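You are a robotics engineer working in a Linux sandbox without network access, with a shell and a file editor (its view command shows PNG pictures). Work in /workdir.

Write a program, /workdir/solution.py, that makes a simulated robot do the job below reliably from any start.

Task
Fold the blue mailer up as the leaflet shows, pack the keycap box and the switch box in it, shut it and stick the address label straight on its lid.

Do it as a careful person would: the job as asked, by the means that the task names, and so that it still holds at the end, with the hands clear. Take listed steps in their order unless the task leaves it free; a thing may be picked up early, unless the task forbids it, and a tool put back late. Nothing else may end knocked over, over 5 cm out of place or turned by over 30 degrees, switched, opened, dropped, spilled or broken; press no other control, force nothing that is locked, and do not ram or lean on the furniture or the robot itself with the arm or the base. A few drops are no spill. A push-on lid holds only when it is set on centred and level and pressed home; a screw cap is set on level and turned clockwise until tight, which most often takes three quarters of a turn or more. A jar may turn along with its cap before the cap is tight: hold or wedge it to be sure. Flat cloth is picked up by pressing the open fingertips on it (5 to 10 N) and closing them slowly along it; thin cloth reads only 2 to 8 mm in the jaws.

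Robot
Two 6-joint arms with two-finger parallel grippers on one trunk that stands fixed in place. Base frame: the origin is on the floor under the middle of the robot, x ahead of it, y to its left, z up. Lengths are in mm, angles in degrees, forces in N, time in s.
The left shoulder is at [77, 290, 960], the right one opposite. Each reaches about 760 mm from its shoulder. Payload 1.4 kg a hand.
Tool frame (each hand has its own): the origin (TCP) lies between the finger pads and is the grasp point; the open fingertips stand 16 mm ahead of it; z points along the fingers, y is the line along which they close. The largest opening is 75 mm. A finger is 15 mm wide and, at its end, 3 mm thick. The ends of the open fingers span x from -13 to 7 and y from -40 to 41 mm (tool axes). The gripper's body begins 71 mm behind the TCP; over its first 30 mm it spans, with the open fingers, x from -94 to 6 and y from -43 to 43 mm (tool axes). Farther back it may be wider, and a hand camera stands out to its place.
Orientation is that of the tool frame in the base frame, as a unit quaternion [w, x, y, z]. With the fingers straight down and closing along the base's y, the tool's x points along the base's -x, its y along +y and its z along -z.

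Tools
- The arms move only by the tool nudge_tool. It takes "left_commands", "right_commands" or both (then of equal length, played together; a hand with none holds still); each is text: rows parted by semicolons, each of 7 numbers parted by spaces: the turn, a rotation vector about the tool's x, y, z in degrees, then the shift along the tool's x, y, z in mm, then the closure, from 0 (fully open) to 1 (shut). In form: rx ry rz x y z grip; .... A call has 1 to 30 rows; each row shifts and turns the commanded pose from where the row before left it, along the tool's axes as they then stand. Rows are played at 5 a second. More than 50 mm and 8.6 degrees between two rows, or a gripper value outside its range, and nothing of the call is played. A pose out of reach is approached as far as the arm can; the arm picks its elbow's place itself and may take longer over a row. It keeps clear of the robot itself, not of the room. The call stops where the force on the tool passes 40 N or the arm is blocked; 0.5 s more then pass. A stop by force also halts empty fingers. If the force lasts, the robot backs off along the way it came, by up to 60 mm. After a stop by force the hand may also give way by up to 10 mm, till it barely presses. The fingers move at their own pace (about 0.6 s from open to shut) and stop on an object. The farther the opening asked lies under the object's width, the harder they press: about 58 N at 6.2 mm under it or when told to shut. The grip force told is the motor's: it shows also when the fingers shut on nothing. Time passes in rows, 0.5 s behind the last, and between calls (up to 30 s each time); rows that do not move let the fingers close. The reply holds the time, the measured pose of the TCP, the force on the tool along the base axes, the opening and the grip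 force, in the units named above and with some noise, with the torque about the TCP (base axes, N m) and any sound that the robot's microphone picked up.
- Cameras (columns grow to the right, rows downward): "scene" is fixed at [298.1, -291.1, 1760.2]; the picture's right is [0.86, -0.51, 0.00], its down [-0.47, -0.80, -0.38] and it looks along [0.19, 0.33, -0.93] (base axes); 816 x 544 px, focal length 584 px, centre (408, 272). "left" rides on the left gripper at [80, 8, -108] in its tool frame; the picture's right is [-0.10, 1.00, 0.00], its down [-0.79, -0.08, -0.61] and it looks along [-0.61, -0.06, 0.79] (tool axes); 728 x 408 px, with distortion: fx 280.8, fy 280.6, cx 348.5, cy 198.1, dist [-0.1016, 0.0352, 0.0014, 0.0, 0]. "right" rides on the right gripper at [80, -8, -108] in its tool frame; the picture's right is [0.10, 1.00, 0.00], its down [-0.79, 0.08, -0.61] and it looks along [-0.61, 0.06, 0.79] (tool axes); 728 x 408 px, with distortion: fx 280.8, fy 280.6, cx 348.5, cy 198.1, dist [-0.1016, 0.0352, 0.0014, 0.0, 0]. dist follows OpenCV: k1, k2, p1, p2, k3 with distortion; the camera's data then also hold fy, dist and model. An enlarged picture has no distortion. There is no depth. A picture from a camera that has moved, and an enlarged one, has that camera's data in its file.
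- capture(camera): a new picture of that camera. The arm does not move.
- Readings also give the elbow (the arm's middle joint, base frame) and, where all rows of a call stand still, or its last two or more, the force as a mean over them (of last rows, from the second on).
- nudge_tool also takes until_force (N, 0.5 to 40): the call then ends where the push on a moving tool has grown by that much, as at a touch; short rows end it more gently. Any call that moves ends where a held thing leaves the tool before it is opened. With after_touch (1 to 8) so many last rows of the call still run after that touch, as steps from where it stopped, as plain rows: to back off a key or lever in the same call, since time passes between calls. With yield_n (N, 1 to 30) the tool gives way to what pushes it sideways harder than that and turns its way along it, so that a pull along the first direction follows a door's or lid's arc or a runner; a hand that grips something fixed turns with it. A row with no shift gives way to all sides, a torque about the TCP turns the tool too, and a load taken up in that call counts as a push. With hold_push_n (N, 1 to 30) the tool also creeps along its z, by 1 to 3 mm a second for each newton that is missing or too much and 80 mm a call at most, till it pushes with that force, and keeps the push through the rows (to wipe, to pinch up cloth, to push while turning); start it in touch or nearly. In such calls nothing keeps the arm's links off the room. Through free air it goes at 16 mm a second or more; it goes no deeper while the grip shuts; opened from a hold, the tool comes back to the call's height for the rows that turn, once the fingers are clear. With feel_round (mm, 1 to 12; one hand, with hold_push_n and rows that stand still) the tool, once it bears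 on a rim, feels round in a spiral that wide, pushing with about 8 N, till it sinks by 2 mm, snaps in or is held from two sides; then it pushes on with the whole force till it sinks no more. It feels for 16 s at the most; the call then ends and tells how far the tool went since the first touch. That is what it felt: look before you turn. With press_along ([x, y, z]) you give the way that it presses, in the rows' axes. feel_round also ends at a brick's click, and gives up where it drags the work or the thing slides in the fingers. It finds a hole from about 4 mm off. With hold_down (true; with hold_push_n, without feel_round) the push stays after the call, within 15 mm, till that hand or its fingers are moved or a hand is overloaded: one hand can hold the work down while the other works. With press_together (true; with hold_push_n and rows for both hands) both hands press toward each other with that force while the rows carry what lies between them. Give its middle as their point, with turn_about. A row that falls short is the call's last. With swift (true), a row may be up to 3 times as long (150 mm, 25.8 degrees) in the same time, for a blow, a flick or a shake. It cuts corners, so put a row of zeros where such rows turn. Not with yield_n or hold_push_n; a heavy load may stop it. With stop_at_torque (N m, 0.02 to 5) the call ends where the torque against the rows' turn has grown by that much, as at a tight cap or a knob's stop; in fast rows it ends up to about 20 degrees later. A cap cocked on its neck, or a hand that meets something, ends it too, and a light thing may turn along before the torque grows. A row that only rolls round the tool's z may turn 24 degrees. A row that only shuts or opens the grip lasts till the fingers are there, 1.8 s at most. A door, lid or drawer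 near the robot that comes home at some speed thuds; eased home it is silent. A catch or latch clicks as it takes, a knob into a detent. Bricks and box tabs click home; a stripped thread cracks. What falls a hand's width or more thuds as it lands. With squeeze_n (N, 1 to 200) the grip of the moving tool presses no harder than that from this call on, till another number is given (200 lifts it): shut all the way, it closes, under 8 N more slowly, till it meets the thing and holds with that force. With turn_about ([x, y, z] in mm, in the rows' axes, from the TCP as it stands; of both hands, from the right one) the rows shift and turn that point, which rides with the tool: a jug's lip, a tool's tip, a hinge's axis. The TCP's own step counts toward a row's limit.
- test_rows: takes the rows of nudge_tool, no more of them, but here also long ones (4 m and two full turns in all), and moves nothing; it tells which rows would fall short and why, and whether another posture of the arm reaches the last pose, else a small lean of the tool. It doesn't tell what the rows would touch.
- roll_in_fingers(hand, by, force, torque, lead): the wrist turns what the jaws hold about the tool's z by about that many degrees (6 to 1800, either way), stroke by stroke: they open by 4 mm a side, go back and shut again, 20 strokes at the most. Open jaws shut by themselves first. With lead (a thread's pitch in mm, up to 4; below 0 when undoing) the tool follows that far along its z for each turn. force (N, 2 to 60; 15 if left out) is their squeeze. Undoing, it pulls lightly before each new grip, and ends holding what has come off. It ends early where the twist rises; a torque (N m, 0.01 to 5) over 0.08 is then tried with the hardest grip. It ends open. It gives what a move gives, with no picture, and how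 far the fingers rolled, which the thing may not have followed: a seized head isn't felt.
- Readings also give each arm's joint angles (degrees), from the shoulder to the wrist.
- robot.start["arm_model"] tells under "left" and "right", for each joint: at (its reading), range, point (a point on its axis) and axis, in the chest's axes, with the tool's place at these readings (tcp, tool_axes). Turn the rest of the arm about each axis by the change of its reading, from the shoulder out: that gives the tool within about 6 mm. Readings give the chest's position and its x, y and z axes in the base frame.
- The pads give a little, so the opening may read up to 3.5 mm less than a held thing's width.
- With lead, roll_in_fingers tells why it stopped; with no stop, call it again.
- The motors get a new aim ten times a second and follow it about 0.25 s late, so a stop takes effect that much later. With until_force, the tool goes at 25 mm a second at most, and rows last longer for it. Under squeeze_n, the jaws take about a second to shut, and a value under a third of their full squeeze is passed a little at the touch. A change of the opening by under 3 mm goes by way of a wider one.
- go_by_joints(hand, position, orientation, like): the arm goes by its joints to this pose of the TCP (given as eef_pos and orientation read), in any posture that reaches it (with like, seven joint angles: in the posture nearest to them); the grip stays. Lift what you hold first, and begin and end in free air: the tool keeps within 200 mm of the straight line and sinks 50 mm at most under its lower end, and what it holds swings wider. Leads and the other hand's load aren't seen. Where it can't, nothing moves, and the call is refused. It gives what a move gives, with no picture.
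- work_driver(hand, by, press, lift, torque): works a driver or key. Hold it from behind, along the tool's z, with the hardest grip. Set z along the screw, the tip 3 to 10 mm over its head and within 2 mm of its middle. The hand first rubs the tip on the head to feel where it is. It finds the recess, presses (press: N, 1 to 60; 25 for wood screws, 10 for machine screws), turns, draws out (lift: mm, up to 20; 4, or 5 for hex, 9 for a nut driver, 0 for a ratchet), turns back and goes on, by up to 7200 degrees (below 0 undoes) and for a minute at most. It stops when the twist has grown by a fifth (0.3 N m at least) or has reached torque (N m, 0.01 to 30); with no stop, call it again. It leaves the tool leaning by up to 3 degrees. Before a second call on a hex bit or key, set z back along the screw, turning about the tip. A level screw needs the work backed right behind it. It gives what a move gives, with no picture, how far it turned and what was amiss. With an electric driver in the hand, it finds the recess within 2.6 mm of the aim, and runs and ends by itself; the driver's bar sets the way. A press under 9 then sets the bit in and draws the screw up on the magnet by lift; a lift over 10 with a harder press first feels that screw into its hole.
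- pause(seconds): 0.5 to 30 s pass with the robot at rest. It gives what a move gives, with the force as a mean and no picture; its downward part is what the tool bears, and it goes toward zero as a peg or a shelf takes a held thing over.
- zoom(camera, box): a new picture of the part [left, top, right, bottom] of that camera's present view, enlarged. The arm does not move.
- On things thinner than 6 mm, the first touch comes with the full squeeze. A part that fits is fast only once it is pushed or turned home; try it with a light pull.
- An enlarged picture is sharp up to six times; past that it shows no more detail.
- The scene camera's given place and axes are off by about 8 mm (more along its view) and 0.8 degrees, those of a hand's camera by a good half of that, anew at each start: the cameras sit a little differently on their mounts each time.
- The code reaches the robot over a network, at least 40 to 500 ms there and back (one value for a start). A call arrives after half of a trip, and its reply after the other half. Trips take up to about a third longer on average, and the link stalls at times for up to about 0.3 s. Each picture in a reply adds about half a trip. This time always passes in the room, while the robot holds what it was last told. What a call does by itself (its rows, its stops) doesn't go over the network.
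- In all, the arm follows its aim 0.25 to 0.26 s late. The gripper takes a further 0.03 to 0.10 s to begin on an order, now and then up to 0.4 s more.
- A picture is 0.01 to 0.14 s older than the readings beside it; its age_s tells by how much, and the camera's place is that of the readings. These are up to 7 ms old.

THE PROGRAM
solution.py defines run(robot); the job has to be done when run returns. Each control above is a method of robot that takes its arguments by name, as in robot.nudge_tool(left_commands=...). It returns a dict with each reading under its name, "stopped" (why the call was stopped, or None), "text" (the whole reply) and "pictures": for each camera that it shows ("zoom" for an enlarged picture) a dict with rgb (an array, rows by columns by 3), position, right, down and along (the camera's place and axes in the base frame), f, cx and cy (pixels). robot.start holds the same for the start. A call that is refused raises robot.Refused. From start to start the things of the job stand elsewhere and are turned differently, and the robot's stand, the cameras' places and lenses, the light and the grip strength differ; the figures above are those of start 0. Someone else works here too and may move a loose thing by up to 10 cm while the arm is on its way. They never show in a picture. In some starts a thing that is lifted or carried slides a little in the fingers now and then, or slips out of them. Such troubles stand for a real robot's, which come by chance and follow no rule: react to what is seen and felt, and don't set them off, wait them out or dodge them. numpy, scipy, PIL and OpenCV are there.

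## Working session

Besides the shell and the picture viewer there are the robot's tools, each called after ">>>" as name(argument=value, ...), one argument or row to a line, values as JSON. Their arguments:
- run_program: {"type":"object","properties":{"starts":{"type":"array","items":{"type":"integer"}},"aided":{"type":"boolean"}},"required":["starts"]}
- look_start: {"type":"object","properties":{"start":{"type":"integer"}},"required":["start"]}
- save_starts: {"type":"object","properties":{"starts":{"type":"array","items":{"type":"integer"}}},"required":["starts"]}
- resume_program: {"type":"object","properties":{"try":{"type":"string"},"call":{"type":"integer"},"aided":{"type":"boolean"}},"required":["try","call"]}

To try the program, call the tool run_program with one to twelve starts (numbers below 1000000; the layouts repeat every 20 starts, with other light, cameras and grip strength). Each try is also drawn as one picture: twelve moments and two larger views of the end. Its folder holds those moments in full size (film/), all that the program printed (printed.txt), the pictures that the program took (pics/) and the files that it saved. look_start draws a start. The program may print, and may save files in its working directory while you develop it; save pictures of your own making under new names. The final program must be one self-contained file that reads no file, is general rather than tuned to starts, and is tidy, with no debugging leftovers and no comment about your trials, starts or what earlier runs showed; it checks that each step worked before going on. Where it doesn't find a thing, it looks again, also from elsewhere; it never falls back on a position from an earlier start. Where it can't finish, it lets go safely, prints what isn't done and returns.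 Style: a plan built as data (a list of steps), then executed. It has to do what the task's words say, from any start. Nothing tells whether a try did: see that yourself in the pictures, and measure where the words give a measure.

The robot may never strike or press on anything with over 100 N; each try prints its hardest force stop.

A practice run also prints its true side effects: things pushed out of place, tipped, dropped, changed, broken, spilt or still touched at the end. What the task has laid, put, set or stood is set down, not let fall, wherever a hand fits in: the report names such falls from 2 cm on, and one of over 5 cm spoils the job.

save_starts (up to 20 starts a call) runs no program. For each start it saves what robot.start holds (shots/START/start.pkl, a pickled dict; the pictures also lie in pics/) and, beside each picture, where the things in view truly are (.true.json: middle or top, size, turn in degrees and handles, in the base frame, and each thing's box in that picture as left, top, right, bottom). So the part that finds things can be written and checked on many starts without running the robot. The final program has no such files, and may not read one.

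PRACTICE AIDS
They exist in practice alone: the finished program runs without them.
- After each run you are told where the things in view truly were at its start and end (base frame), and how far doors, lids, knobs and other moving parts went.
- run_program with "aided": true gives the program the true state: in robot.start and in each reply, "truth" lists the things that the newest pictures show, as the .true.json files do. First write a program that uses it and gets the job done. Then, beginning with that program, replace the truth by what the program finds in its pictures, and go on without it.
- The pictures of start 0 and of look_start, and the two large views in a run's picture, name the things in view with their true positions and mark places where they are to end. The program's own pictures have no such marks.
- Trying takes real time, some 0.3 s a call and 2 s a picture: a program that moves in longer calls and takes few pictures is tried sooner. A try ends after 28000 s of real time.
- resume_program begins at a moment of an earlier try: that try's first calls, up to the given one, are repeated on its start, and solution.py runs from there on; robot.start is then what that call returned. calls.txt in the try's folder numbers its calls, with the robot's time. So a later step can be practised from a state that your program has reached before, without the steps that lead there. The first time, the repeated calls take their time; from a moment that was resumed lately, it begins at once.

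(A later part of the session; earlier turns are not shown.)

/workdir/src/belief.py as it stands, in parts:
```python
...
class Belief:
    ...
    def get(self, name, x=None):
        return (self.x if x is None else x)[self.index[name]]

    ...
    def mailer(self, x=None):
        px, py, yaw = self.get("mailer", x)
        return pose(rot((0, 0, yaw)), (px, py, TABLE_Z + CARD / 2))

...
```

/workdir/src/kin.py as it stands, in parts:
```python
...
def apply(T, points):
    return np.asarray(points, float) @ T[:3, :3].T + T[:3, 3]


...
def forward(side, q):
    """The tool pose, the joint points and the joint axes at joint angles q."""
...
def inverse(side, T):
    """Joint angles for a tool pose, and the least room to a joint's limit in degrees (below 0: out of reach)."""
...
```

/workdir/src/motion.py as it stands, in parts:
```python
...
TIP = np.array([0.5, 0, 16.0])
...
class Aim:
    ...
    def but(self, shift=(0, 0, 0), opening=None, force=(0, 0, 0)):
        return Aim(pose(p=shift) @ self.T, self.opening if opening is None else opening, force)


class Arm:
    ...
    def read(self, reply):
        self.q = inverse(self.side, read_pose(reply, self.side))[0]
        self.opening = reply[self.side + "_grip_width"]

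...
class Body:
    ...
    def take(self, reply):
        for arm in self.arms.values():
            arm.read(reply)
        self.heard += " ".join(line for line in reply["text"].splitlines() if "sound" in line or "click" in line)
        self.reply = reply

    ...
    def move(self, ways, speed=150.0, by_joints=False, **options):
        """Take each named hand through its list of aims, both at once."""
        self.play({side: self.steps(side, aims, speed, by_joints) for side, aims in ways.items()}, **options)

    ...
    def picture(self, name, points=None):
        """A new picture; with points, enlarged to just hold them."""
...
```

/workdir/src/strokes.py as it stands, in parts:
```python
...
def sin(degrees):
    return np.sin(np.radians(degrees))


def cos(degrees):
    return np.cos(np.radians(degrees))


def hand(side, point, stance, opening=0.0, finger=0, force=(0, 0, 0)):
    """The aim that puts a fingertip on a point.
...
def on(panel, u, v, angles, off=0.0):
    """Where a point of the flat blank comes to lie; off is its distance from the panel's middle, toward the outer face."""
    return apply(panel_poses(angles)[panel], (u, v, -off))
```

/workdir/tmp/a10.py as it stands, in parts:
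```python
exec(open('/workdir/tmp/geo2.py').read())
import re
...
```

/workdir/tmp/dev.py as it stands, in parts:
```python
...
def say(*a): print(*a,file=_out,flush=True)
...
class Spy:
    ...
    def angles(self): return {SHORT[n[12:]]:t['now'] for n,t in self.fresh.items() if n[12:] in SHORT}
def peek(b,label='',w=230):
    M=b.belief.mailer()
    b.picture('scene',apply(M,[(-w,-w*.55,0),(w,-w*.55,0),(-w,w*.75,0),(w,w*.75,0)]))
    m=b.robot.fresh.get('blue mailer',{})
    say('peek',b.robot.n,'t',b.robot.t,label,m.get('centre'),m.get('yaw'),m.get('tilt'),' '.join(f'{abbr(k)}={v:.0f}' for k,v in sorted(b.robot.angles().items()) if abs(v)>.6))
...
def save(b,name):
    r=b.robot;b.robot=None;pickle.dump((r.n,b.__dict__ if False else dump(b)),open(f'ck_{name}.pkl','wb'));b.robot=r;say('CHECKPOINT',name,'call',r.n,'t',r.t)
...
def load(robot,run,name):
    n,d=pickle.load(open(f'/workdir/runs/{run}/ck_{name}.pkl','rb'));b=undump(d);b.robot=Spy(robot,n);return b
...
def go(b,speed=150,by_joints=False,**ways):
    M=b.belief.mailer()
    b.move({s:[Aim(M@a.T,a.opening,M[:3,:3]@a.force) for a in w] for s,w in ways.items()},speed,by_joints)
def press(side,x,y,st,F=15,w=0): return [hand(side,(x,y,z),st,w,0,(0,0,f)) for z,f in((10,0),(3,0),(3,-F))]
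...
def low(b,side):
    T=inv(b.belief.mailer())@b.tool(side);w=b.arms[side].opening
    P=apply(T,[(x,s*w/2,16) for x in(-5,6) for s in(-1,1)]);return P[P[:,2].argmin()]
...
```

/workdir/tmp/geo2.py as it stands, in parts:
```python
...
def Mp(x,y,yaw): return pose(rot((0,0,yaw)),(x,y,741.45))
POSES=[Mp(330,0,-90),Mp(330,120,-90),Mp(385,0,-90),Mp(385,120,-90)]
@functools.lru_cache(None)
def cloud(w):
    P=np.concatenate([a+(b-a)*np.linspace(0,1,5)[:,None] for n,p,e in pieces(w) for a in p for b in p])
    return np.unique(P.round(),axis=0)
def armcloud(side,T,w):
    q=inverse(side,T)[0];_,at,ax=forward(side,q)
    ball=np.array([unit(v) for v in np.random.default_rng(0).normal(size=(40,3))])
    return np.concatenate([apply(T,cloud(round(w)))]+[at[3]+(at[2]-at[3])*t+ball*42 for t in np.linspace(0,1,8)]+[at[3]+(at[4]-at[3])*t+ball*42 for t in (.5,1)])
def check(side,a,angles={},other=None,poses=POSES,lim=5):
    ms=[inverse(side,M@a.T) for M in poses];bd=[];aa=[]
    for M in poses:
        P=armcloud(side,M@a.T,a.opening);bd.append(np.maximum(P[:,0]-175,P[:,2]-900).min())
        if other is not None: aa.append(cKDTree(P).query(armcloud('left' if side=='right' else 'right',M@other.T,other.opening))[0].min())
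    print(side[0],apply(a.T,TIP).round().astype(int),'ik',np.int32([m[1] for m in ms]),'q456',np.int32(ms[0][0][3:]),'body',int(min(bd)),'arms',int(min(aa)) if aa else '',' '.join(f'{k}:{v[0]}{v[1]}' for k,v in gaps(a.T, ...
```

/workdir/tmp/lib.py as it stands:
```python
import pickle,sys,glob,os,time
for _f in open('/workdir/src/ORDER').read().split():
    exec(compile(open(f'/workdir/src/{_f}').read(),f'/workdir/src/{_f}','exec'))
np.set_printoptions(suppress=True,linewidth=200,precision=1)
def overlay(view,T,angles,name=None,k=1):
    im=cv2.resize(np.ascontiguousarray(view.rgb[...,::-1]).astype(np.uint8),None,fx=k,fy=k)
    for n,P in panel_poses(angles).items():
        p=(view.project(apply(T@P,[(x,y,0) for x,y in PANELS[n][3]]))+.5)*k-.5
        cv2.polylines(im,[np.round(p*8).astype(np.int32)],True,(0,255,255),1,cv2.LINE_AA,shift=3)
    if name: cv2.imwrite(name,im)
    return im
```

```bash
cd /workdir && python3 - <<'E'
s=open('tmp/geo2.py').read()
s=s.replace("aa.append(cKDTree(P).query(armcloud('left' if side=='right' else 'right',M@other.T,other.opening))[0].min())","aa.append(armgap(side,M@a.T,a.opening,M@other.T,other.opening))")
s=s.replace("int(min(aa)) if aa else ''","np.int32(np.min(aa,0)) if aa else ''")
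s=s.replace("POSES=[Mp(330,0,-90),Mp(330,120,-90),Mp(385,0,-90),Mp(385,120,-90)]","POSES=[Mp(330,20,-90),Mp(330,100,-90),Mp(380,20,-90),Mp(380,100,-90)]")
s+='''
def links(side,T):
    q=inverse(side,T)[0];_,at,ax=forward(side,q);ln=lambda a,b:a+(b-a)*np.linspace(0,1,20)[:,None]
    return np.r_[ln(at[2],at[3]),ln(at[3],at[4])],ln(at[4],apply(T,(-44,0,-85)))
def armgap(side,T,w,T2,w2):
    o='left' if side=='right' else 'right';a,b=links(side,T);c,d=links(o,T2);D=lambda p,q:cKDTree(p).query(q)[0].min()
    return D(apply(T,cloud(round(w))),apply(T2,cloud(round(w2)))),min(D(a,c),D(a,d),D(b,c))-155
L,R='left','right'
'''
open('tmp/geo2.py','w').write(s)
E
cat > tmp/a9.py <<'E'
exec(open('/workdir/tmp/geo2.py').read())
def edge(al,be,r=56.6): return np.array([50.5-101*cos(al)-r*cos(al+be),101*sin(al)+r*sin(al+be)])
H=hand(L,(30,85,1.5),(0,0,0),70)
check(L,H)
for al,t,ln in[(0,4,0),(26,4,0),(26,4,10)]:
    y,z=edge(al,.33*al)
    print(al,end=' ');check(R,hand(R,(66,y,z-1.4),(90,-t,ln),70,-1),other=H)
H=hand(L,(55,92,1.5),(90,0,20))
for al,t,ln,w in[(12,12,10,70),(45,25,25,40),(70,35,25,10),(90,40,25,0)]:
    y,z=edge(al,.33*al,42)
    print(al,end=' ');check(R,hand(R,(60,y,z-1.4),(90,-t,ln),w,-1),other=H)
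print('front')
H=hand(L,(25,40,1.5),(90,5,22))
check(L,H,{'back':50,'front':140})
for th,t,ln,w in[(15,10,15,50),(50,20,20,30),(90,28,25,0),(120,28,25,0),(140,28,25,0)]:
    p=on('front',25,-95,{'front':th},1.5)
    print(th,end=' ');check(R,hand(R,p,(90,-t,ln),w,-1),{'back':45,'front':th},other=H)
print('lid')
H=hand(R,(30,-25,1.5),(90,-10,25))
check(R,H,{'back':50,'front':83})
for an,r,t,w in[({'back':50},245,10,40),({'back':73,'lid':19,'tuck':8},235,10,20),({'back':90,'lid':10},187,10,3),({'back':115},187,25,3),({'back':140},187,50,3)]:
    p=on('tuck',20,r,an,1.5);an['front']=83
    print(an['back'],end=' ');check(L,hand(L,p,(90,-t,20),w,1),an,other=H)
E
python3 tmp/a9.py
```

```text
l [-30  85   2] ik [36 43 20 33] q456 [51 90 32] body 116 arms  back:0.1f-1d10 table:3.0f-1d10
0 r [ 66 -72   1] ik [58 48 55 44] q456 [ 29  93 -31] body 19 arms [ 28 -10] floor:1.9f-1d10 front:-1.4f1d10 right front ear:3.9f1d10 table:-0.1f1d10
26 r [ 66 -52  77] ik [42 33 39 29] q456 [ 45  93 -34] body 39 arms [  5 -35] 
26 r [ 66 -52  77] ik [53 47 50 43] q456 [ 34  87 -37] body 38 arms [20  0] 
12 r [ 60 -54  38] ik [50 60 58 58] q456 [ 18  94 -34] body 24 arms [62 41] 
45 r [ 60 -24 115] ik [39 55 46 62] q456 [  7  92 -43] body 43 arms [74 49] 
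70 r [ 60  22 138] ik [40 56 48 63] q456 [  1  97 -50] body 66 arms [61 29] 
90 r [ 60  71 136] ik [43 58 52 63] q456 [ -6  96 -56] body 87 arms [53  9] 
front
l [-25  40   2] ik [60 54 51 51] q456 [ 27  69 -52] body 126 arms  floor:-1.6f1d10 table:0.7f1d10
15 r [ 25 -69  14] ik [51 67 59 64] q456 [ 11  90 -31] body 19 arms [41 12] front:-2.7f1d10
50 r [ 25 -66  38] ik [42 61 48 67] q456 [  0  97 -32] body 0 arms [59 25] front:-3.0f1d28
90 r [ 25 -52  44] ik [34 53 40 59] q456 [-12 100 -36] body -3 arms [59 29] front:-2.3f-1d10
120 r [ 25 -30  39] ik [36 55 43 61] q456 [-14  98 -39] body 18 arms [36 11] front:-2.1f-1d10
140 r [ 25 -17  30] ik [38 56 45 63] q456 [-16  97 -41] body 14 arms [23  4] front:-1.9f-1d10
lid
r [ 30 -25   2] ik [47 64 56 73] q456 [ -1  81 -40] body 47 arms  floor:-1.8f1d10 front:-2.2f1d68 table:0.3f1d10
50 l [-20 157 145] ik [36 38 20 30] q456 [ 51  78 -58] body 181 arms [123  66] tuck:-2.3f1d10
73 l [-20  50 180] ik [40 40 36 37] q456 [ 47  80 -50] body 140 arms [54 -3] tuck:0.1f1d10
90 l [-20  37 135] ik [51 51 47 48] q456 [ 36  81 -49] body 124 arms [ 15 -30] lid:0.0f1d10 tuck:0.0f1d76
115 l [-20  -7 124] ik [46 34 54 42] q456 [ 15  96 -43] body 58 arms [  0 -66] lid:0.0f1d10 tuck:0.0f1d46
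140 l [-20 -54  88] ik [23  5 26 10] q456 [-23 126 -40] body -22 arms [  0 -38] lid:0.0f1d10 tuck:0.0f1d76
```

```bash
cd /workdir && cat >> tmp/dev.py <<'E'
def lift(b,side,h=25,speed=150):
    a=b.arms[side].aim;b.move({side:[a.but(),a.but((0,0,h))]},speed)
def wait(b,s): b.take(b.robot.pause(seconds=s))
E
cat > tmp/e12.py <<'E'

def edge(al,be,r=56.6): return np.array([50.5-101*cos(al)-r*cos(al+be),101*sin(al)+r*sin(al+be)])
def run(robot):
    b=load(robot,'023_start10','h');B=b.belief;M=B.mailer()
    F=lambda y,z,d=0,p=0,t=4,w=70,ln=0,x=66:hand(R,(x,y,z),(90,-t,ln),w,-1,(0,p,-d))
    y0=edge(0,0)[0]
    go(b,200,right=[F(y0-7,12)])
    lift(b,L);go(b,250,left=[hand(L,(34,85,20),(0,0,0),70)]);go(b,80,left=press(L,34,85,(0,0,0),14,70))
    go(b,40,right=[F(y0-7,1),F(y0-7,-2,1.5),F(y0,-2,1.5,1.5),F(y0+1,-2,1.5,3)]);p=low(b,R);say(p);dy=p[1]-1.2-y0
    Q=3.3;way=[F(y0+dy,-2,1.5,Q),F(y0+dy,2,0,Q)]
    for al in(10,18,26):
        y,z=edge(al,.33*al);way.append(F(y+dy,z-1.5,Q*sin(1.2*al)-.3,Q*cos(1.2*al),ln=al/4))
        go(b,40,right=way);way=[];say(al,y+dy,z,low(b,R))
    peek(b,w=180)
    go(b,80,right=[F(y-10,z,ln=6),F(y-30,z-10,ln=6)]);peek(b,w=180)
    go(b,200,right=[F(y0-10,50,t=12,ln=10)])
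    hs=(90,0,20);lift(b,L);go(b,250,left=[hand(L,(55,92,20),hs)]);go(b,80,left=press(L,55,92,hs,12));peek(b,w=180);save(b,'s2')
    go(b,60,right=[F(y0-10,12,t=14,ln=10,x=60),F(y0+5,12,0,1.5,t=14,ln=10,x=60)])
    for al,t,ln,w in[(25,20,20,60),(45,25,25,50),(70,35,25,30),(90,40,25,20)]:
        y,z=edge(al,.3*al,40);go(b,80,right=[F(y,z,-.7*cos(al),.7*sin(al)+(al<30),t,w,ln,60)]);peek(b,al,w=180)
    wait(b,5)
    y,z=edge(40,10,60);go(b,100,right=[F(y,z+20,0,0,30,20,25,60),F(y-20,z+40,0,0,10,20,25,100)]);peek(b,w=180);save(b,'s3')
E
./mk tmp/e12.py
```

```text
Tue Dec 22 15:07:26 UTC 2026
```

>>> resume_program(
  try="023_start10",
  call=67,
  aided=true,
)

```text
start 10: the program crashed; ended at 127 s after 8 calls; force stops 0; side effects: post box back is still touched; picture: runs/025_start10/film.png
truly, at the start (base frame, mm): blue mailer middle [302.0, 50.0, 741.0], turned -88.0 degrees; keycap box middle [575.0, 260.0, 748.0], turned -105.0 degrees; blue mailer inside top [306.0, 50.0, 743.0], turned -88.0 degrees; switch box middle [386.0, -183.0, 748.0], turned -41.0 degrees; address label middle [466.0, -133.0, 815.0], turned -86.0 degrees; blue mailer left back ear middle [377.0, 151.0, 741.0], turned to 0.0 degrees (shut 90.0, open 0.0); blue mailer left wall top middle [298.0, 191.0, 741.0], turned to -0.0 degrees (shut 90.0, open 0.0); blue mailer left outer wall middle [299.0, 159.0, 741.0], turned to -0.0 degrees (shut 90.0, open 0.0); blue mailer left inner wall middle [297.0, 222.0, 741.0], turned to -0.0 degrees (shut 90.0, open 0.0); blue mailer right inner wall middle [307.0, -121.0, 741.0], turned to -0.0 degrees (shut 90.0, open 0.0); blue mailer right wall top middle [306.0, -90.0, 741.0], turned to -0.0 degrees (shut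 90.0, open 0.0); label feeder middle [509.0, -130.0, 777.0], turned -86.0 degrees; blue mailer left lid wing middle [456.0, 145.0, 741.0], turned to 0.0 degrees (shut 90.0, open 0.0); blue mailer right outer wall middle [305.0, -59.0, 741.0], turned to -0.0 degrees (shut 90.0, open 0.0); blue mailer right back ear middle [383.0, -46.0, 741.0], turned to 0.0 degrees (shut 90.0, open 0.0); blue mailer left front ear middle [222.0, 147.0, 741.0], turned to -0.0 degrees (shut 90.0, open 0.0)
truly, at the end (base frame, mm): blue mailer middle [351.0, 59.0, 742.0], turned -93.0 degrees; keycap box middle [575.0, 260.0, 748.0], turned -105.0 degrees; blue mailer inside top [355.0, 58.0, 743.0], turned -93.0 degrees; switch box middle [386.0, -183.0, 748.0], turned -41.0 degrees; address label middle [466.0, -133.0, 815.0], turned -86.0 degrees; blue mailer back wall middle [430.0, 54.0, 741.0], turned to 0.0 degrees (shut 90.0, open 0.0); blue mailer left back ear middle [433.0, 153.0, 742.0], turned to 0.3 degrees (shut 90.0, open 0.0); blue mailer lid middle [507.0, 50.0, 742.0], turned to 0.1 degrees (shut 90.0, open 0.0); blue mailer left lid wing middle [512.0, 140.0, 742.0], turned to 0.2 degrees (shut 90.0, open 0.0); blue mailer right front ear middle [268.0, -36.0, 742.0], turned to 0.4 degrees (shut 90.0, open 0.0); blue mailer right outer wall middle [345.0, -50.0, 742.0], turned to 0.4 degrees (shut 90.0, open 0.0); blue mailer left outer wall middle [356.0, 167.0, 742.0], turned to 0.6 degrees (shut 90.0, open 0.0); blue mailer front wall middle [272.0, 63.0, 742.0], turned to 0.9 degrees (shut 90.0, open 0.0); blue mailer right wall top middle [343.0, -82.0, 742.0], turned to -0.1 degrees (shut 90.0, open 0.0); blue mailer right back ear middle [423.0, -44.0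, 742.0], turned to 0.1 degrees (shut 90.0, open 0.0); blue mailer left wall top middle [358.0, 199.0, 742.0], turned to -0.0 degrees (shut 90.0, open 0.0)
truly, parts that move: blue mailer left back ear turns from 90 (shut) to 0 (open) degrees: 0 at the start, 0 to 0.3 on the way, 0.3 at the end; blue mailer left wall top turns from 90 (shut) to 0 (open) degrees: -0 at the start, -0 to -0 on the way, -0 at the end; blue mailer left outer wall turns from 90 (shut) to 0 (open) degrees: -0 at the start, -0 to 0.6 on the way, 0.6 at the end; blue mailer left inner wall turns from 90 (shut) to 0 (open) degrees: -0 at the start, -0 to -0 on the way, -0 at the end; blue mailer right inner wall turns from 90 (shut) to 0 (open) degrees: -0 at the start, -0 to -0 on the way, -0 at the end; blue mailer right wall top turns from 90 (shut) to 0 (open) degrees: -0 at the start, -0.1 to -0 on the way, -0.1 at the end; blue mailer left lid wing turns from 90 (shut) to 0 (open) degrees: 0 at the start, 0 to 0.2 on the way, 0.2 at the end; blue mailer right outer wall turns from 90 (shut) to 0 (open) degrees: -0 at the start, -0 to 0.4 on the way, 0.4 at the end
Traceback (most recent call last):
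  File "solution.py", line 785, in run
    go(b,40,right=way);way=[];say(al,y+dy,z,low(b,R))
    ~~^^^^^^^^^^^^^^^^
  File "solution.py", line 745, in go
    b.move({s:[Aim(M@a.T,a.opening,M[:3,:3]@a.force) for a in w] for s,w in ways.items()},speed,by_joints)
    ~~~~~~^^^^^^^^^^^^^^^^^^^^^^^^^^^^^^^^^^^^^^^^^^^^^^^^^^^^^^^^^^^^^^^^^^^^^^^^^^^^^^^^^^^^^^^^^^^^^^^^
  File "solution.py", line 596, in move
    self.play({side: self.steps(side, aims, speed, by_joints) for side, aims in ways.items()}, **options)
    ~~~~~~~~~^^^^^^^^^^^^^^^^^^^^^^^^^^^^^^^^^^^^^^^^^^^^^^^^^^^^^^^^^^^^^^^^^^^^^^^^^^^^^^^^^^^^^^^^^^^^
  File "solution.py", line 592, in play
    raise Trouble(f"the arm was stopped ({reply['stopped'] or 'out of reach'})")
<run_path>.Trouble: the arm was stopped (out of reach)
```

```bash
cd /workdir && ./last 8 4 400
```

```text
runs/025_start10
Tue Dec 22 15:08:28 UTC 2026
[  61.9 -103.    -2.2]
10 -101.18867818067439 30.559281069206676 [ 75.3 -93.9  25.3]
18 -94.42863146258055 54.17785071577661 [ 68.8 -77.3  49.6]
   ! 75 nudge_tool ['right hand out of reach, approached as far as the arm can: row 4 (row 4: the arm would meet the other arm; short by 4.0 mm and 0.0 degrees)']ls: cannot access 'runs/025_start10/pics/*.png': No such file or directory
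Traceback (most recent call last):
AttributeError: '_idat' object has no attribute 'fileno'

During handling of the above exception, another exception occurred:

Traceback (most recent call last):
  File "/workdir/tmp/mont.py", line 12, in <module>
    W.save(out)
    ~~~~~~^^^^^
ValueError: cannot write empty image
```

View /workdir/tmp/a.png

```bash
cd /workdir && sed -i 's|^fs=.*|fs=$(ls $d/pics/*.png 2>/dev/null \| grep -v "/000_" \| tail -${1:-12}); [ -z "$fs" ] \&\& fs=$d/film.png|' last && cat > tmp/e13.py <<'E'

def run(robot):
    b=load(robot,'023_start10','h');B=b.belief;M=B.mailer()
    go(b,250,right=[hand(R,(120,-40,40),(30,0,0),70)])
    F=lambda x,z,d=0,p=0,t=58,y=-72,az=0:hand(L,(x,y,z),(az,t,0),20,1,(-p,0,-d))
    lift(b,L);go(b,250,left=[F(135,30)])
    go(b,250,right=[hand(R,(34,75,20),(0,0,0),70)]);go(b,80,right=press(R,34,75,(0,0,0),14,70));save(b,'h')
    x0=122.6
    for t,Q,H in[(58,2,35),(58,3.5,35),(45,2,35),(45,3.5,35),(30,3,35),(58,3.5,70)]:
        go(b,200,left=[F(x0+8,12,t=t)])
        go(b,40,left=[F(x0+8,1,t=t),F(x0+8,-2,1.5,t=t),F(x0,-2,1.5,1.5,t),F(x0-1,-2,1.5,Q+1,t)]);p=low(b,L)
        way=[F(x0-1,-2,1.5,Q,t),F(x0-1,2,0,Q,t)]
        for z in np.arange(17.5,H+1,17.5):
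            a=z/3.;way.append(F(x0-1-45*(1-cos(a)),z,Q*sin(a)-.3,Q*cos(a),t,50.5-122.5*cos(a)+45*sin(a)**2))
        go(b,40,left=way);say(t,Q,p,apply(way[-1].T,TIP)[0]-10*cos(t),low(b,L));peek(b,w=170)
        go(b,100,left=[F(x0+10,z,t=t)])
    peek(b,w=170);save(b,'s2')
E
./mk tmp/e13.py
```

```text
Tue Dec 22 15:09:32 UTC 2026
```

>>> resume_program(
  try="023_start10",
  call=67,
  aided=true,
)

```text
start 10: the program ran to its end; ended at 167 s after 36 calls; force stops 0; side effects: post box back is still touched; picture: runs/026_start10/film.png
truly, at the start (base frame, mm): blue mailer middle [302.0, 50.0, 741.0], turned -88.0 degrees; keycap box middle [575.0, 260.0, 748.0], turned -105.0 degrees; blue mailer inside top [306.0, 50.0, 743.0], turned -88.0 degrees; switch box middle [386.0, -183.0, 748.0], turned -41.0 degrees; address label middle [466.0, -133.0, 815.0], turned -86.0 degrees; blue mailer left back ear middle [377.0, 151.0, 741.0], turned to 0.0 degrees (shut 90.0, open 0.0); blue mailer left wall top middle [298.0, 191.0, 741.0], turned to -0.0 degrees (shut 90.0, open 0.0); blue mailer left outer wall middle [299.0, 159.0, 741.0], turned to -0.0 degrees (shut 90.0, open 0.0); blue mailer left inner wall middle [297.0, 222.0, 741.0], turned to -0.0 degrees (shut 90.0, open 0.0); blue mailer right inner wall middle [307.0, -121.0, 741.0], turned to -0.0 degrees (shut 90.0, open 0.0); blue mailer right wall top middle [306.0, -90.0, 741.0], turned to -0.0 degrees (shut 90.0, open 0.0); label feeder middle [509.0, -130.0, 777.0], turned -86.0 degrees; blue mailer left lid wing middle [456.0, 145.0, 741.0], turned to 0.0 degrees (shut 90.0, open 0.0); blue mailer right outer wall middle [305.0, -59.0, 741.0], turned to -0.0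 degrees (shut 90.0, open 0.0); blue mailer right back ear middle [383.0, -46.0, 741.0], turned to 0.0 degrees (shut 90.0, open 0.0); blue mailer left front ear middle [222.0, 147.0, 741.0], turned to -0.0 degrees (shut 90.0, open 0.0)
truly, at the end (base frame, mm): blue mailer middle [349.0, 55.0, 742.0], turned -92.0 degrees; keycap box middle [575.0, 260.0, 748.0], turned -105.0 degrees; blue mailer inside top [353.0, 55.0, 743.0], turned -92.0 degrees; switch box middle [386.0, -183.0, 748.0], turned -41.0 degrees; address label middle [466.0, -133.0, 815.0], turned -86.0 degrees; blue mailer back wall middle [428.0, 53.0, 741.0], turned to 0.3 degrees (shut 90.0, open 0.0); blue mailer right back ear middle [423.0, -46.0, 742.0], turned to 0.1 degrees (shut 90.0, open 0.0); blue mailer lid middle [505.0, 51.0, 742.0], turned to 0.2 degrees (shut 90.0, open 0.0); blue mailer left front ear middle [274.0, 156.0, 743.0], turned to 2.3 degrees (shut 90.0, open 0.0); blue mailer right lid wing middle [503.0, -39.0, 742.0], turned to 0.1 degrees (shut 90.0, open 0.0); blue mailer right outer wall middle [346.0, -54.0, 742.0], turned to 0.3 degrees (shut 90.0, open 0.0); blue mailer left wall top middle [353.0, 196.0, 742.0], turned to -0.0 degrees (shut 90.0, open 0.0); blue mailer left inner wall middle [354.0, 227.0, 742.0], turned to -0.0 degrees (shut 90.0, open 0.0); blue mailer left outer wall middle [352.0, 164.0, 742.0], turned to 0.1 degrees (shut 90.0, open 0.0); blue mailer right wall top middle [345.0, -85.0, 742.0], turned to -0.1 degrees (shut 90.0, open 0.0); blue mailer left back ear middle [429.0, 152.0, 742.0], turned to 0.3 degrees (shut 90.0, open 0.0)
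truly, parts that move: blue mailer left back ear turns from 90 (shut) to 0 (open) degrees: 0 at the start, 0 to 0.3 on the way, 0.3 at the end; blue mailer left wall top turns from 90 (shut) to 0 (open) degrees: -0 at the start, -0 to -0 on the way, -0 at the end; blue mailer left outer wall turns from 90 (shut) to 0 (open) degrees: -0 at the start, -0 to 0.1 on the way, 0.1 at the end; blue mailer left inner wall turns from 90 (shut) to 0 (open) degrees: -0 at the start, -0 to -0 on the way, -0 at the end; blue mailer right inner wall turns from 90 (shut) to 0 (open) degrees: -0 at the start, -0 to -0 on the way, -0 at the end; blue mailer right wall top turns from 90 (shut) to 0 (open) degrees: -0 at the start, -0.1 to -0 on the way, -0.1 at the end; blue mailer left lid wing turns from 90 (shut) to 0 (open) degrees: 0 at the start, 0 to 0.1 on the way, 0.1 at the end; blue mailer right outer wall turns from 90 (shut) to 0 (open) degrees: -0 at the start, -0 to 0.4 on the way, 0.3 at the end
```

```bash
cd /workdir && ./last 4 4 400
```

```text
runs/026_start10
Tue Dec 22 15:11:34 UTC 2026
CHECKPOINT h call 72 t 121.6
58 2 [-125.2  -66.1    1.2] -120.67032797944981 [-118.2  -63.7   37.4]
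peek 76 t 127.2  [350.0, 58.0, 742.0] -93.0 0 LFE=-1
58 3.5 [-123.2  -66.8    1.5] -120.67032797944981 [-116.4  -65.2   38. ]
peek 81 t 134.3  [350.0, 57.0, 742.0] -92.0 0 LFE=1
45 2 [-121.9  -68.9    0.6] -120.67032797944981 [-118.8  -64.7   36.4]
peek 86 t 141.5  [349.0, 57.0, 742.0] -92.0 0 LFE=2
45 3.5 [-121.   -69.2    0.7] -120.67032797944981 [-114.7  -65.7   38. ]
peek 91 t 148.8  [349.0, 56.0, 742.0] -92.0 0 LFE=2
30 3 [-119.9  -69.2    0.4] -120.67032797944981 [-116.2  -63.3   35.4]
peek 96 t 156.1  [349.0, 56.0, 742.0] -92.0 0 LFE=4
58 3.5 [-120.   -69.1    1.1] -117.91972480961232 [-113.7  -52.5   71.1]
peek 101 t 164.8  [349.0, 55.0, 742.0] -92.0 0 LFE=2
peek 103 t 166.6  [349.0, 55.0, 742.0] -92.0 0 LFE=2
CHECKPOINT s2 call 103 t 166.6
```

View /workdir/tmp/a.png

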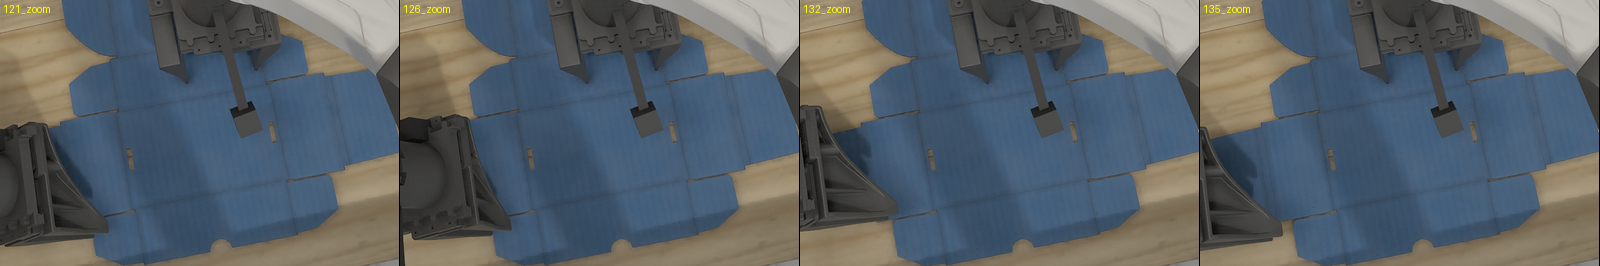

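```bash
cd /workdir && cat > tmp/e14.py <<'E'

def edge(al,be,r=56.6): return np.array([50.5-101*cos(al)-r*cos(al+be),101*sin(al)+r*sin(al+be)])
def run(robot):
    b=load(robot,'026_start10','h');B=b.belief;M=B.mailer()
    F=lambda y,z,d=0,p=0,t=10,w=60,ln=12,x=40:hand(L,(x,y,z),(90,-t,ln),w,-1,(0,p,-d))
    y0=edge(0,0)[0];Q=6
    go(b,250,left=[F(y0-7,30),F(y0-7,12)])
    go(b,40,left=[F(y0-7,1),F(y0-7,-2,1.5),F(y0,-2,1.5,1.5),F(y0+1,-2,2,3)]);p=low(b,L);say(p);dy=p[1]-1.2-y0
    way=[F(y0+dy,-2,2,Q),F(y0+dy,2,0,Q)]
    for al in(8,16,22,28):
        y,z=edge(al,min(.7*al,12));way.append(F(y+dy,z-1.5,Q*sin(1.2*al)-.7,Q*cos(1.2*al),ln=12+al/4))
        go(b,40,left=way);way=[];say(al,y+dy,z,low(b,L));peek(b,w=180)
    go(b,80,left=[F(y-5,z,ln=19),F(y-25,z-10,ln=19)]);peek(b,w=180);save(b,'s2')
E
./mk tmp/e14.py
```

```text
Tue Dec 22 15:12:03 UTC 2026
```

>>> resume_program(
  try="026_start10",
  call=72,
  aided=true,
)

```text
start 10: the program ran to its end; ended at 137 s after 12 calls; force stops 0; side effects: post box back is still touched; picture: runs/027_start10/film.png
truly, at the start (base frame, mm): blue mailer middle [302.0, 50.0, 741.0], turned -88.0 degrees; keycap box middle [575.0, 260.0, 748.0], turned -105.0 degrees; blue mailer inside top [306.0, 50.0, 743.0], turned -88.0 degrees; switch box middle [386.0, -183.0, 748.0], turned -41.0 degrees; address label middle [466.0, -133.0, 815.0], turned -86.0 degrees; blue mailer left back ear middle [377.0, 151.0, 741.0], turned to 0.0 degrees (shut 90.0, open 0.0); blue mailer left wall top middle [298.0, 191.0, 741.0], turned to -0.0 degrees (shut 90.0, open 0.0); blue mailer left outer wall middle [299.0, 159.0, 741.0], turned to -0.0 degrees (shut 90.0, open 0.0); blue mailer left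 inner wall middle [297.0, 222.0, 741.0], turned to -0.0 degrees (shut 90.0, open 0.0); blue mailer right inner wall middle [307.0, -121.0, 741.0], turned to -0.0 degrees (shut 90.0, open 0.0); blue mailer right wall top middle [306.0, -90.0, 741.0], turned to -0.0 degrees (shut 90.0, open 0.0); label feeder middle [509.0, -130.0, 777.0], turned -86.0 degrees; blue mailer left lid wing middle [456.0, 145.0, 741.0], turned to 0.0 degrees (shut 90.0, open 0.0); blue mailer right outer wall middle [305.0, -59.0, 741.0], turned to -0.0 degrees (shut 90.0, open 0.0); blue mailer right back ear middle [383.0, -46.0, 741.0], turned to 0.0 degrees (shut 90.0, open 0.0); blue mailer left front ear middle [222.0, 147.0, 741.0], turned to -0.0 degrees (shut 90.0, open 0.0)
truly, at the end (base frame, mm): blue mailer middle [351.0, 59.0, 742.0], turned -93.0 degrees; keycap box middle [575.0, 260.0, 748.0], turned -105.0 degrees; blue mailer inside top [355.0, 59.0, 743.0], turned -93.0 degrees; switch box middle [386.0, -183.0, 748.0], turned -41.0 degrees; address label middle [466.0, -133.0, 815.0], turned -86.0 degrees; blue mailer back wall middle [430.0, 54.0, 741.0], turned to 0.0 degrees (shut 90.0, open 0.0); blue mailer right back ear middle [422.0, -44.0, 742.0], turned to 0.1 degrees (shut 90.0, open 0.0); blue mailer lid middle [507.0, 50.0, 742.0], turned to 0.2 degrees (shut 90.0, open 0.0); blue mailer right lid wing middle [502.0, -40.0, 742.0], turned to 0.1 degrees (shut 90.0, open 0.0); blue mailer front wall middle [272.0, 63.0, 742.0], turned to 0.8 degrees (shut 90.0, open 0.0); blue mailer right outer wall middle [344.0, -50.0, 742.0], turned to 0.6 degrees (shut 90.0, open 0.0); blue mailer left front ear middle [279.0, 162.0, 742.0], turned to 0.2 degrees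 (shut 90.0, open 0.0); blue mailer right wall top middle [342.0, -82.0, 742.0], turned to -0.1 degrees (shut 90.0, open 0.0); blue mailer left back ear middle [434.0, 153.0, 742.0], turned to 0.3 degrees (shut 90.0, open 0.0); blue mailer left outer wall middle [357.0, 168.0, 742.0], turned to 0.5 degrees (shut 90.0, open 0.0); blue mailer left lid wing middle [512.0, 139.0, 742.0], turned to 0.1 degrees (shut 90.0, open 0.0)
truly, parts that move: blue mailer left back ear turns from 90 (shut) to 0 (open) degrees: 0 at the start, 0 to 0.3 on the way, 0.3 at the end; blue mailer left wall top turns from 90 (shut) to 0 (open) degrees: -0 at the start, -0 to -0 on the way, -0 at the end; blue mailer left outer wall turns from 90 (shut) to 0 (open) degrees: -0 at the start, -0 to 0.5 on the way, 0.5 at the end; blue mailer left inner wall turns from 90 (shut) to 0 (open) degrees: -0 at the start, -0 to -0 on the way, -0 at the end; blue mailer right inner wall turns from 90 (shut) to 0 (open) degrees: -0 at the start, -0 to -0 on the way, -0 at the end; blue mailer right wall top turns from 90 (shut) to 0 (open) degrees: -0 at the start, -0.1 to -0 on the way, -0.1 at the end; blue mailer left lid wing turns from 90 (shut) to 0 (open) degrees: 0 at the start, 0 to 0.1 on the way, 0.1 at the end; blue mailer right outer wall turns from 90 (shut) to 0 (open) degrees: -0 at the start, -0 to 0.6 on the way, 0.6 at the end
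```

```bash
cd /workdir && ./last 4 4 400
```

```text
runs/027_start10
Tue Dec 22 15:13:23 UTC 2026
[ -47.7 -107.5   -2.1]
8 -106.12079516841972 27.365526798573203 [-41.3 -85.8  29.7]
peek 76 t 128.3  [351.0, 59.0, 742.0] -93.0 0 front=1
16 -98.51912561083304 53.71111560903901 [-35.7 -62.6  61. ]
peek 78 t 130.5  [351.0, 59.0, 742.0] -93.0 0 front=1
22 -91.65982351063627 69.48558427145139 [-39.2 -57.8  73.7]
peek 80 t 132.5  [351.0, 59.0, 742.0] -93.0 0 front=1
28 -83.62654995206118 83.79840654963309 [-41.7 -55.1  85.1]
peek 82 t 134.4  [351.0, 59.0, 742.0] -93.0 0 front=1
peek 84 t 136.6  [351.0, 59.0, 742.0] -93.0 0 front=1
CHECKPOINT s2 call 84 t 136.6
```

```bash
cd /workdir && cat > tmp/e15.py <<'E'

def edge(al,be,r=56.6): return np.array([50.5-101*cos(al)-r*cos(al+be),101*sin(al)+r*sin(al+be)])
def meas(b,l):
    b.picture('scene',apply(b.belief.mailer(),[(-150,-120,0),(150,-120,0),(-150,120,0),(150,120,0)]));a=b.robot.angles()
    al,be=a.get('back',np.nan),a.get('front');e=edge(al,be or al*.4);p=low(b,L)
    say(l,'t',b.robot.t,'al',al,'be',be,'finger',p[1:],'finger-edge',p[1:]-e);return al
def run(robot):
    b=load(robot,'026_start10','h');B=b.belief;M=B.mailer()
    y0=edge(0,0)[0]
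    for Q,rel in[(4,2),(4,-6)]:
        F=lambda y,z,d=0,p=0,t=4,w=70,ln=0,x=55:hand(L,(x,y,z),(90,-t,ln),w,-1,(0,p,-d))
        go(b,250,left=[F(y0-7,30),F(y0-7,12)])
        go(b,40,left=[F(y0-7,1),F(y0-7,-2,1.5),F(y0,-2,1.5,1.5),F(y0+1,-2,1.5,3.5)]);p=low(b,L);meas(b,'touch');dy=p[1]-1.4-y0
        way=[F(y0+dy,-2,1.5,Q),F(y0+dy,0,0,Q)]
        for al in(2,2,5,8,8,11,14,18,22,26):
            be=min(.5*al,12);y,z=edge(al,be);t=min(4,rel-al-be) if al>2 else 2
            way.append(F(y+dy,z-1.5,Q*sin(1.2*al)-min(al/18,.8),Q*cos(1.2*al),t,max(20,70-al*7)))
            go(b,40,left=way);way=[]
            if meas(b,al)<.7: break
        go(b,80,left=[F(y-5,z,t=t,w=20),F(y-25,z+10,w=20)])
        if meas(b,'end')>3: break
    save(b,'s2')
E
./mk tmp/e15.py
```

```text
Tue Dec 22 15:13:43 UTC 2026
```

>>> resume_program(
  try="026_start10",
  call=72,
  aided=true,
)

```text
start 10: the program ran to its end; ended at 152 s after 24 calls; force stops 0; side effects: post box back is still touched; picture: runs/028_start10/film.png
truly, at the start (base frame, mm): blue mailer middle [302.0, 50.0, 741.0], turned -88.0 degrees; keycap box middle [575.0, 260.0, 748.0], turned -105.0 degrees; blue mailer inside top [306.0, 50.0, 743.0], turned -88.0 degrees; switch box middle [386.0, -183.0, 748.0], turned -41.0 degrees; address label middle [466.0, -133.0, 815.0], turned -86.0 degrees; blue mailer left back ear middle [377.0, 151.0, 741.0], turned to 0.0 degrees (shut 90.0, open 0.0); blue mailer left wall top middle [298.0, 191.0, 741.0], turned to -0.0 degrees (shut 90.0, open 0.0); blue mailer left outer wall middle [299.0, 159.0, 741.0], turned to -0.0 degrees (shut 90.0, open 0.0); blue mailer left inner wall middle [297.0, 222.0, 741.0], turned to -0.0 degrees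 (shut 90.0, open 0.0); blue mailer right inner wall middle [307.0, -121.0, 741.0], turned to -0.0 degrees (shut 90.0, open 0.0); blue mailer right wall top middle [306.0, -90.0, 741.0], turned to -0.0 degrees (shut 90.0, open 0.0); label feeder middle [509.0, -130.0, 777.0], turned -86.0 degrees; blue mailer left lid wing middle [456.0, 145.0, 741.0], turned to 0.0 degrees (shut 90.0, open 0.0); blue mailer right outer wall middle [305.0, -59.0, 741.0], turned to -0.0 degrees (shut 90.0, open 0.0); blue mailer right back ear middle [383.0, -46.0, 741.0], turned to 0.0 degrees (shut 90.0, open 0.0); blue mailer left front ear middle [222.0, 147.0, 741.0], turned to -0.0 degrees (shut 90.0, open 0.0)
truly, at the end (base frame, mm): blue mailer middle [352.0, 61.0, 742.0], turned -94.0 degrees; keycap box middle [575.0, 260.0, 748.0], turned -105.0 degrees; blue mailer inside top [356.0, 60.0, 743.0], turned -94.0 degrees; switch box middle [386.0, -183.0, 748.0], turned -41.0 degrees; address label middle [466.0, -133.0, 815.0], turned -86.0 degrees; blue mailer back wall middle [431.0, 55.0, 741.0], turned to 0.2 degrees (shut 90.0, open 0.0); blue mailer right back ear middle [423.0, -44.0, 742.0], turned to 0.2 degrees (shut 90.0, open 0.0); blue mailer left front ear middle [282.0, 165.0, 742.0], turned to 0.2 degrees (shut 90.0, open 0.0); blue mailer front wall middle [274.0, 66.0, 742.0], turned to 0.6 degrees (shut 90.0, open 0.0); blue mailer lid middle [508.0, 50.0, 742.0], turned to 0.1 degrees (shut 90.0, open 0.0); blue mailer right lid wing middle [502.0, -40.0, 742.0], turned to 0.3 degrees (shut 90.0, open 0.0); blue mailer right outer wall middle [345.0, -48.0, 742.0], turned to 0.6 degrees (shut 90.0, open 0.0); blue mailer right wall top middle [342.0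, -80.0, 742.0], turned to -0.1 degrees (shut 90.0, open 0.0); blue mailer left back ear middle [437.0, 154.0, 742.0], turned to 0.3 degrees (shut 90.0, open 0.0); blue mailer left outer wall middle [360.0, 169.0, 742.0], turned to 0.3 degrees (shut 90.0, open 0.0); blue mailer left lid wing middle [515.0, 139.0, 742.0], turned to 0.1 degrees (shut 90.0, open 0.0)
truly, parts that move: blue mailer left back ear turns from 90 (shut) to 0 (open) degrees: 0 at the start, 0 to 0.3 on the way, 0.3 at the end; blue mailer left wall top turns from 90 (shut) to 0 (open) degrees: -0 at the start, -0 to -0 on the way, -0 at the end; blue mailer left outer wall turns from 90 (shut) to 0 (open) degrees: -0 at the start, -0 to 0.3 on the way, 0.3 at the end; blue mailer left inner wall turns from 90 (shut) to 0 (open) degrees: -0 at the start, -0 to -0 on the way, -0 at the end; blue mailer right inner wall turns from 90 (shut) to 0 (open) degrees: -0 at the start, -0 to -0 on the way, -0 at the end; blue mailer right wall top turns from 90 (shut) to 0 (open) degrees: -0 at the start, -0.1 to -0 on the way, -0.1 at the end; blue mailer left lid wing turns from 90 (shut) to 0 (open) degrees: 0 at the start, 0 to 0.1 on the way, 0.1 at the end; blue mailer right outer wall turns from 90 (shut) to 0 (open) degrees: -0 at the start, -0 to 0.6 on the way, 0.6 at the end
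```

```bash
cd /workdir && ./last 4 4 400
```

```text
runs/028_start10
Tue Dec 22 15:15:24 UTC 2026
touch t 126.5 al 0.0 be -0.1 finger [-103.4   -2.1] finger-edge [ 3.7 -2. ]
2 t 128.7 al 2.2 be 0.2 finger [-101.5    4.6] finger-edge [ 5.5 -1.7]
2 t 130.2 al 2.2 be 0.2 finger [-101.5    4.5] finger-edge [ 5.5 -1.8]
5 t 132.6 al 4.5 be 4.4 finger [-66.2  12.2] finger-edge [39.9 -4.4]
8 t 134.9 al 0.0 be 0.3 finger [-54.7  23.4] finger-edge [52.4 23.1]
end t 137.2 al 0.0 be 0.3 finger [-130.7   35.9] finger-edge [-23.6  35.6]
touch t 141.3 al 0.0 be -0.0 finger [-101.8   -2. ] finger-edge [ 5.3 -2. ]
2 t 143.6 al 2.2 be 0.2 finger [-100.7    4.5] finger-edge [ 6.2 -1.7]
2 t 145.2 al 2.2 be 0.2 finger [-100.7    4.6] finger-edge [ 6.3 -1.6]
5 t 148.4 al 0.2 be 0.6 finger [-38.7   8.9] finger-edge [68.4  7.8]
end t 151.2 al 0.2 be 0.6 finger [-131.9   25.7] finger-edge [-24.8  24.6]
CHECKPOINT s2 call 96 t 151.2
```

```bash
cd /workdir && python3 - <<'E'
s=open('tmp/e15.py').read()
s=s.replace("for Q,rel in[(4,2),(4,-6)]:","for Q,rel,k,W in[(4,-4,0,0),(4,5,0,54),(4,5,1,54)]:").replace("t=4,w=70","t=rel,w=W").replace("t=min(4,rel-al-be) if al>2 else 2","t=rel-k*1.2*al").replace("t,max(20,70-al*7))","t)").replace(",w=20)",")").replace("(2,2,5,8,8,11,14,18,22,26)","(4,8,8,11,11,14)+(18,22,26)*k").replace("be=min(.5*al,12)","be=min(.4*al,12)")
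open('tmp/e15.py','w').write(s)
E
./mk tmp/e15.py
```

```text
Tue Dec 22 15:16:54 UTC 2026
```

>>> resume_program(
  try="026_start10",
  call=72,
  aided=true,
)

```text
start 10: the program ran to its end; ended at 182 s after 57 calls; force stops 0; side effects: post box back is still touched; picture: runs/029_start10/film.png
truly, at the start (base frame, mm): blue mailer middle [302.0, 50.0, 741.0], turned -88.0 degrees; keycap box middle [575.0, 260.0, 748.0], turned -105.0 degrees; blue mailer inside top [306.0, 50.0, 743.0], turned -88.0 degrees; switch box middle [386.0, -183.0, 748.0], turned -41.0 degrees; address label middle [466.0, -133.0, 815.0], turned -86.0 degrees; blue mailer left back ear middle [377.0, 151.0, 741.0], turned to 0.0 degrees (shut 90.0, open 0.0); blue mailer left wall top middle [298.0, 191.0, 741.0], turned to -0.0 degrees (shut 90.0, open 0.0); blue mailer left outer wall middle [299.0, 159.0, 741.0], turned to -0.0 degrees (shut 90.0, open 0.0); blue mailer left inner wall middle [297.0, 222.0, 741.0], turned to -0.0 degrees (shut 90.0, open 0.0); blue mailer right inner wall middle [307.0, -121.0, 741.0], turned to -0.0 degrees (shut 90.0, open 0.0); blue mailer right wall top middle [306.0, -90.0, 741.0], turned to -0.0 degrees (shut 90.0, open 0.0); label feeder middle [509.0, -130.0, 777.0], turned -86.0 degrees; blue mailer left lid wing middle [456.0, 145.0, 741.0], turned to 0.0 degrees (shut 90.0, open 0.0); blue mailer right outer wall middle [305.0, -59.0, 741.0], turned to -0.0 degrees (shut 90.0, open 0.0); blue mailer right back ear middle [383.0, -46.0, 741.0], turned to 0.0 degrees (shut 90.0, open 0.0); blue mailer left front ear middle [222.0, 147.0, 741.0], turned to -0.0 degrees (shut 90.0, open 0.0)
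truly, at the end (base frame, mm): blue mailer middle [351.0, 60.0, 742.0], turned -94.0 degrees; keycap box middle [575.0, 260.0, 748.0], turned -105.0 degrees; blue mailer inside top [355.0, 59.0, 743.0], turned -94.0 degrees; switch box middle [386.0, -183.0, 748.0], turned -41.0 degrees; address label middle [466.0, -133.0, 815.0], turned -86.0 degrees; blue mailer back wall middle [430.0, 54.0, 741.0], turned to 0.5 degrees (shut 90.0, open 0.0); blue mailer right back ear middle [422.0, -44.0, 742.0], turned to 0.2 degrees (shut 90.0, open 0.0); blue mailer left front ear middle [280.0, 163.0, 743.0], turned to 0.1 degrees (shut 90.0, open 0.0); blue mailer front wall middle [273.0, 65.0, 743.0], turned to 0.3 degrees (shut 90.0, open 0.0); blue mailer lid middle [508.0, 49.0, 741.0], turned to 0.0 degrees (shut 90.0, open 0.0); blue mailer right lid wing middle [502.0, -40.0, 742.0], turned to 0.3 degrees (shut 90.0, open 0.0); blue mailer right outer wall middle [344.0, -49.0, 742.0], turned to 0.4 degrees (shut 90.0, open 0.0); blue mailer right wall top middle [342.0, -81.0, 742.0], turned to -0.1 degrees (shut 90.0, open 0.0); blue mailer left back ear middle [435.0, 153.0, 742.0], turned to 0.3 degrees (shut 90.0, open 0.0); blue mailer left outer wall middle [359.0, 168.0, 742.0], turned to 0.3 degrees (shut 90.0, open 0.0); blue mailer left lid wing middle [514.0, 139.0, 742.0], turned to 0.1 degrees (shut 90.0, open 0.0)
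truly, parts that move: blue mailer left back ear turns from 90 (shut) to 0 (open) degrees: 0 at the start, 0 to 0.3 on the way, 0.3 at the end; blue mailer left wall top turns from 90 (shut) to 0 (open) degrees: -0 at the start, -0 to -0 on the way, -0 at the end; blue mailer left outer wall turns from 90 (shut) to 0 (open) degrees: -0 at the start, -0 to 0.8 on the way, 0.3 at the end; blue mailer left inner wall turns from 90 (shut) to 0 (open) degrees: -0 at the start, -0 to -0 on the way, -0 at the end; blue mailer right inner wall turns from 90 (shut) to 0 (open) degrees: -0 at the start, -0 to -0 on the way, -0 at the end; blue mailer right wall top turns from 90 (shut) to 0 (open) degrees: -0 at the start, -0.1 to -0 on the way, -0.1 at the end; blue mailer left lid wing turns from 90 (shut) to 0 (open) degrees: 0 at the start, 0 to 0.1 on the way, 0.1 at the end; blue mailer right outer wall turns from 90 (shut) to 0 (open) degrees: -0 at the start, -0 to 1.6 on the way, 0.4 at the end
```

```bash
cd /workdir && ./last 4 4 400
```

```text
runs/029_start10
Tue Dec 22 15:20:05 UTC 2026
touch t 126.4 al 0.0 be -0.0 finger [-105.5   -2.4] finger-edge [ 1.6 -2.4]
4 t 128.6 al 4.1 be 1.5 finger [-104.4   11. ] finger-edge [ 2.2 -1.8]
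8 t 130.4 al 7.9 be 3.1 finger [-102.9   22.9] finger-edge [ 2.2 -1.8]
8 t 131.9 al 7.9 be 3.2 finger [-102.9   22.9] finger-edge [ 2.2 -1.9]
11 t 133.7 al 10.7 be 3.9 finger [-101.2   31.4] finger-edge [ 2.3 -1.6]
11 t 135.5 al 10.8 be 3.9 finger [-101.2   31.5] finger-edge [ 2.2 -1.8]
14 t 137.3 al 0.3 be 0.5 finger [-82.2  45.3] finger-edge [24.9 44. ]
end t 139.3 al 0.3 be 0.5 finger [-125.2   52.8] finger-edge [-18.1  51.5]
touch t 143.3 al 0.2 be 0.5 finger [-102.8   -1.6] finger-edge [ 4.3 -2.7]
4 t 145.4 al 4.1 be 1.0 finger [-101.8   10.3] finger-edge [ 4.9 -2. ]
8 t 147.2 al 8.0 be 2.7 finger [-100.5   22.3] finger-edge [ 4.6 -2.2]
8 t 148.8 al 8.0 be 2.7 finger [-100.4   22.4] finger-edge [ 4.7 -2.1]
11 t 150.7 al 10.6 be 3.8 finger [-99.2  30.3] finger-edge [ 4.4 -2.3]
11 t 152.3 al 10.6 be 3.8 finger [-99.2  30.4] finger-edge [ 4.4 -2.2]
14 t 154.1 al 13.6 be 5.0 finger [-96.8  39.7] finger-edge [ 4.5 -2.1]
end t 156.1 al 0.5 be 0.3 finger [-126.5   52.8] finger-edge [-19.4  51.1]
touch t 159.8 al 0.3 be 0.3 finger [-102.4   -2.1] finger-edge [ 4.7 -3.2]
4 t 162.4 al 4.6 be 1.2 finger [-101.5   10.4] finger-edge [ 5.  -3.4]
8 t 164.8 al 8.4 be 2.9 finger [-45.8  19.3] finger-edge [59.1 -6.6]
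8 t 166.4 al 8.5 be 2.9 finger [-45.7  19.3] finger-edge [59.2 -6.8]
11 t 168.4 al 11.2 be 4.0 finger [-44.5  24.1] finger-edge [ 58.7 -10.4]
11 t 169.9 al 11.2 be 4.0 finger [-44.3  24. ] finger-edge [ 58.9 -10.4]
14 t 171.9 al 13.5 be 5.0 finger [-43.1  28.7] finger-edge [ 58.3 -12.8]
18 t 174.1 al 13.6 be 5.0 finger [-43.   28.7] finger-edge [ 58.3 -13.1]
22 t 176.3 al 13.6 be 5.0 finger [-42.9  28.8] finger-edge [ 58.4 -13. ]
26 t 178.5 al 13.6 be 5.0 finger [-42.9  28.7] finger-edge [ 58.4 -13.1]
end t 181.8 al 0.5 be 0.3 finger [-128.3   44.9] finger-edge [-21.2  43.2]
CHECKPOINT s2 call 129 t 181.8
```

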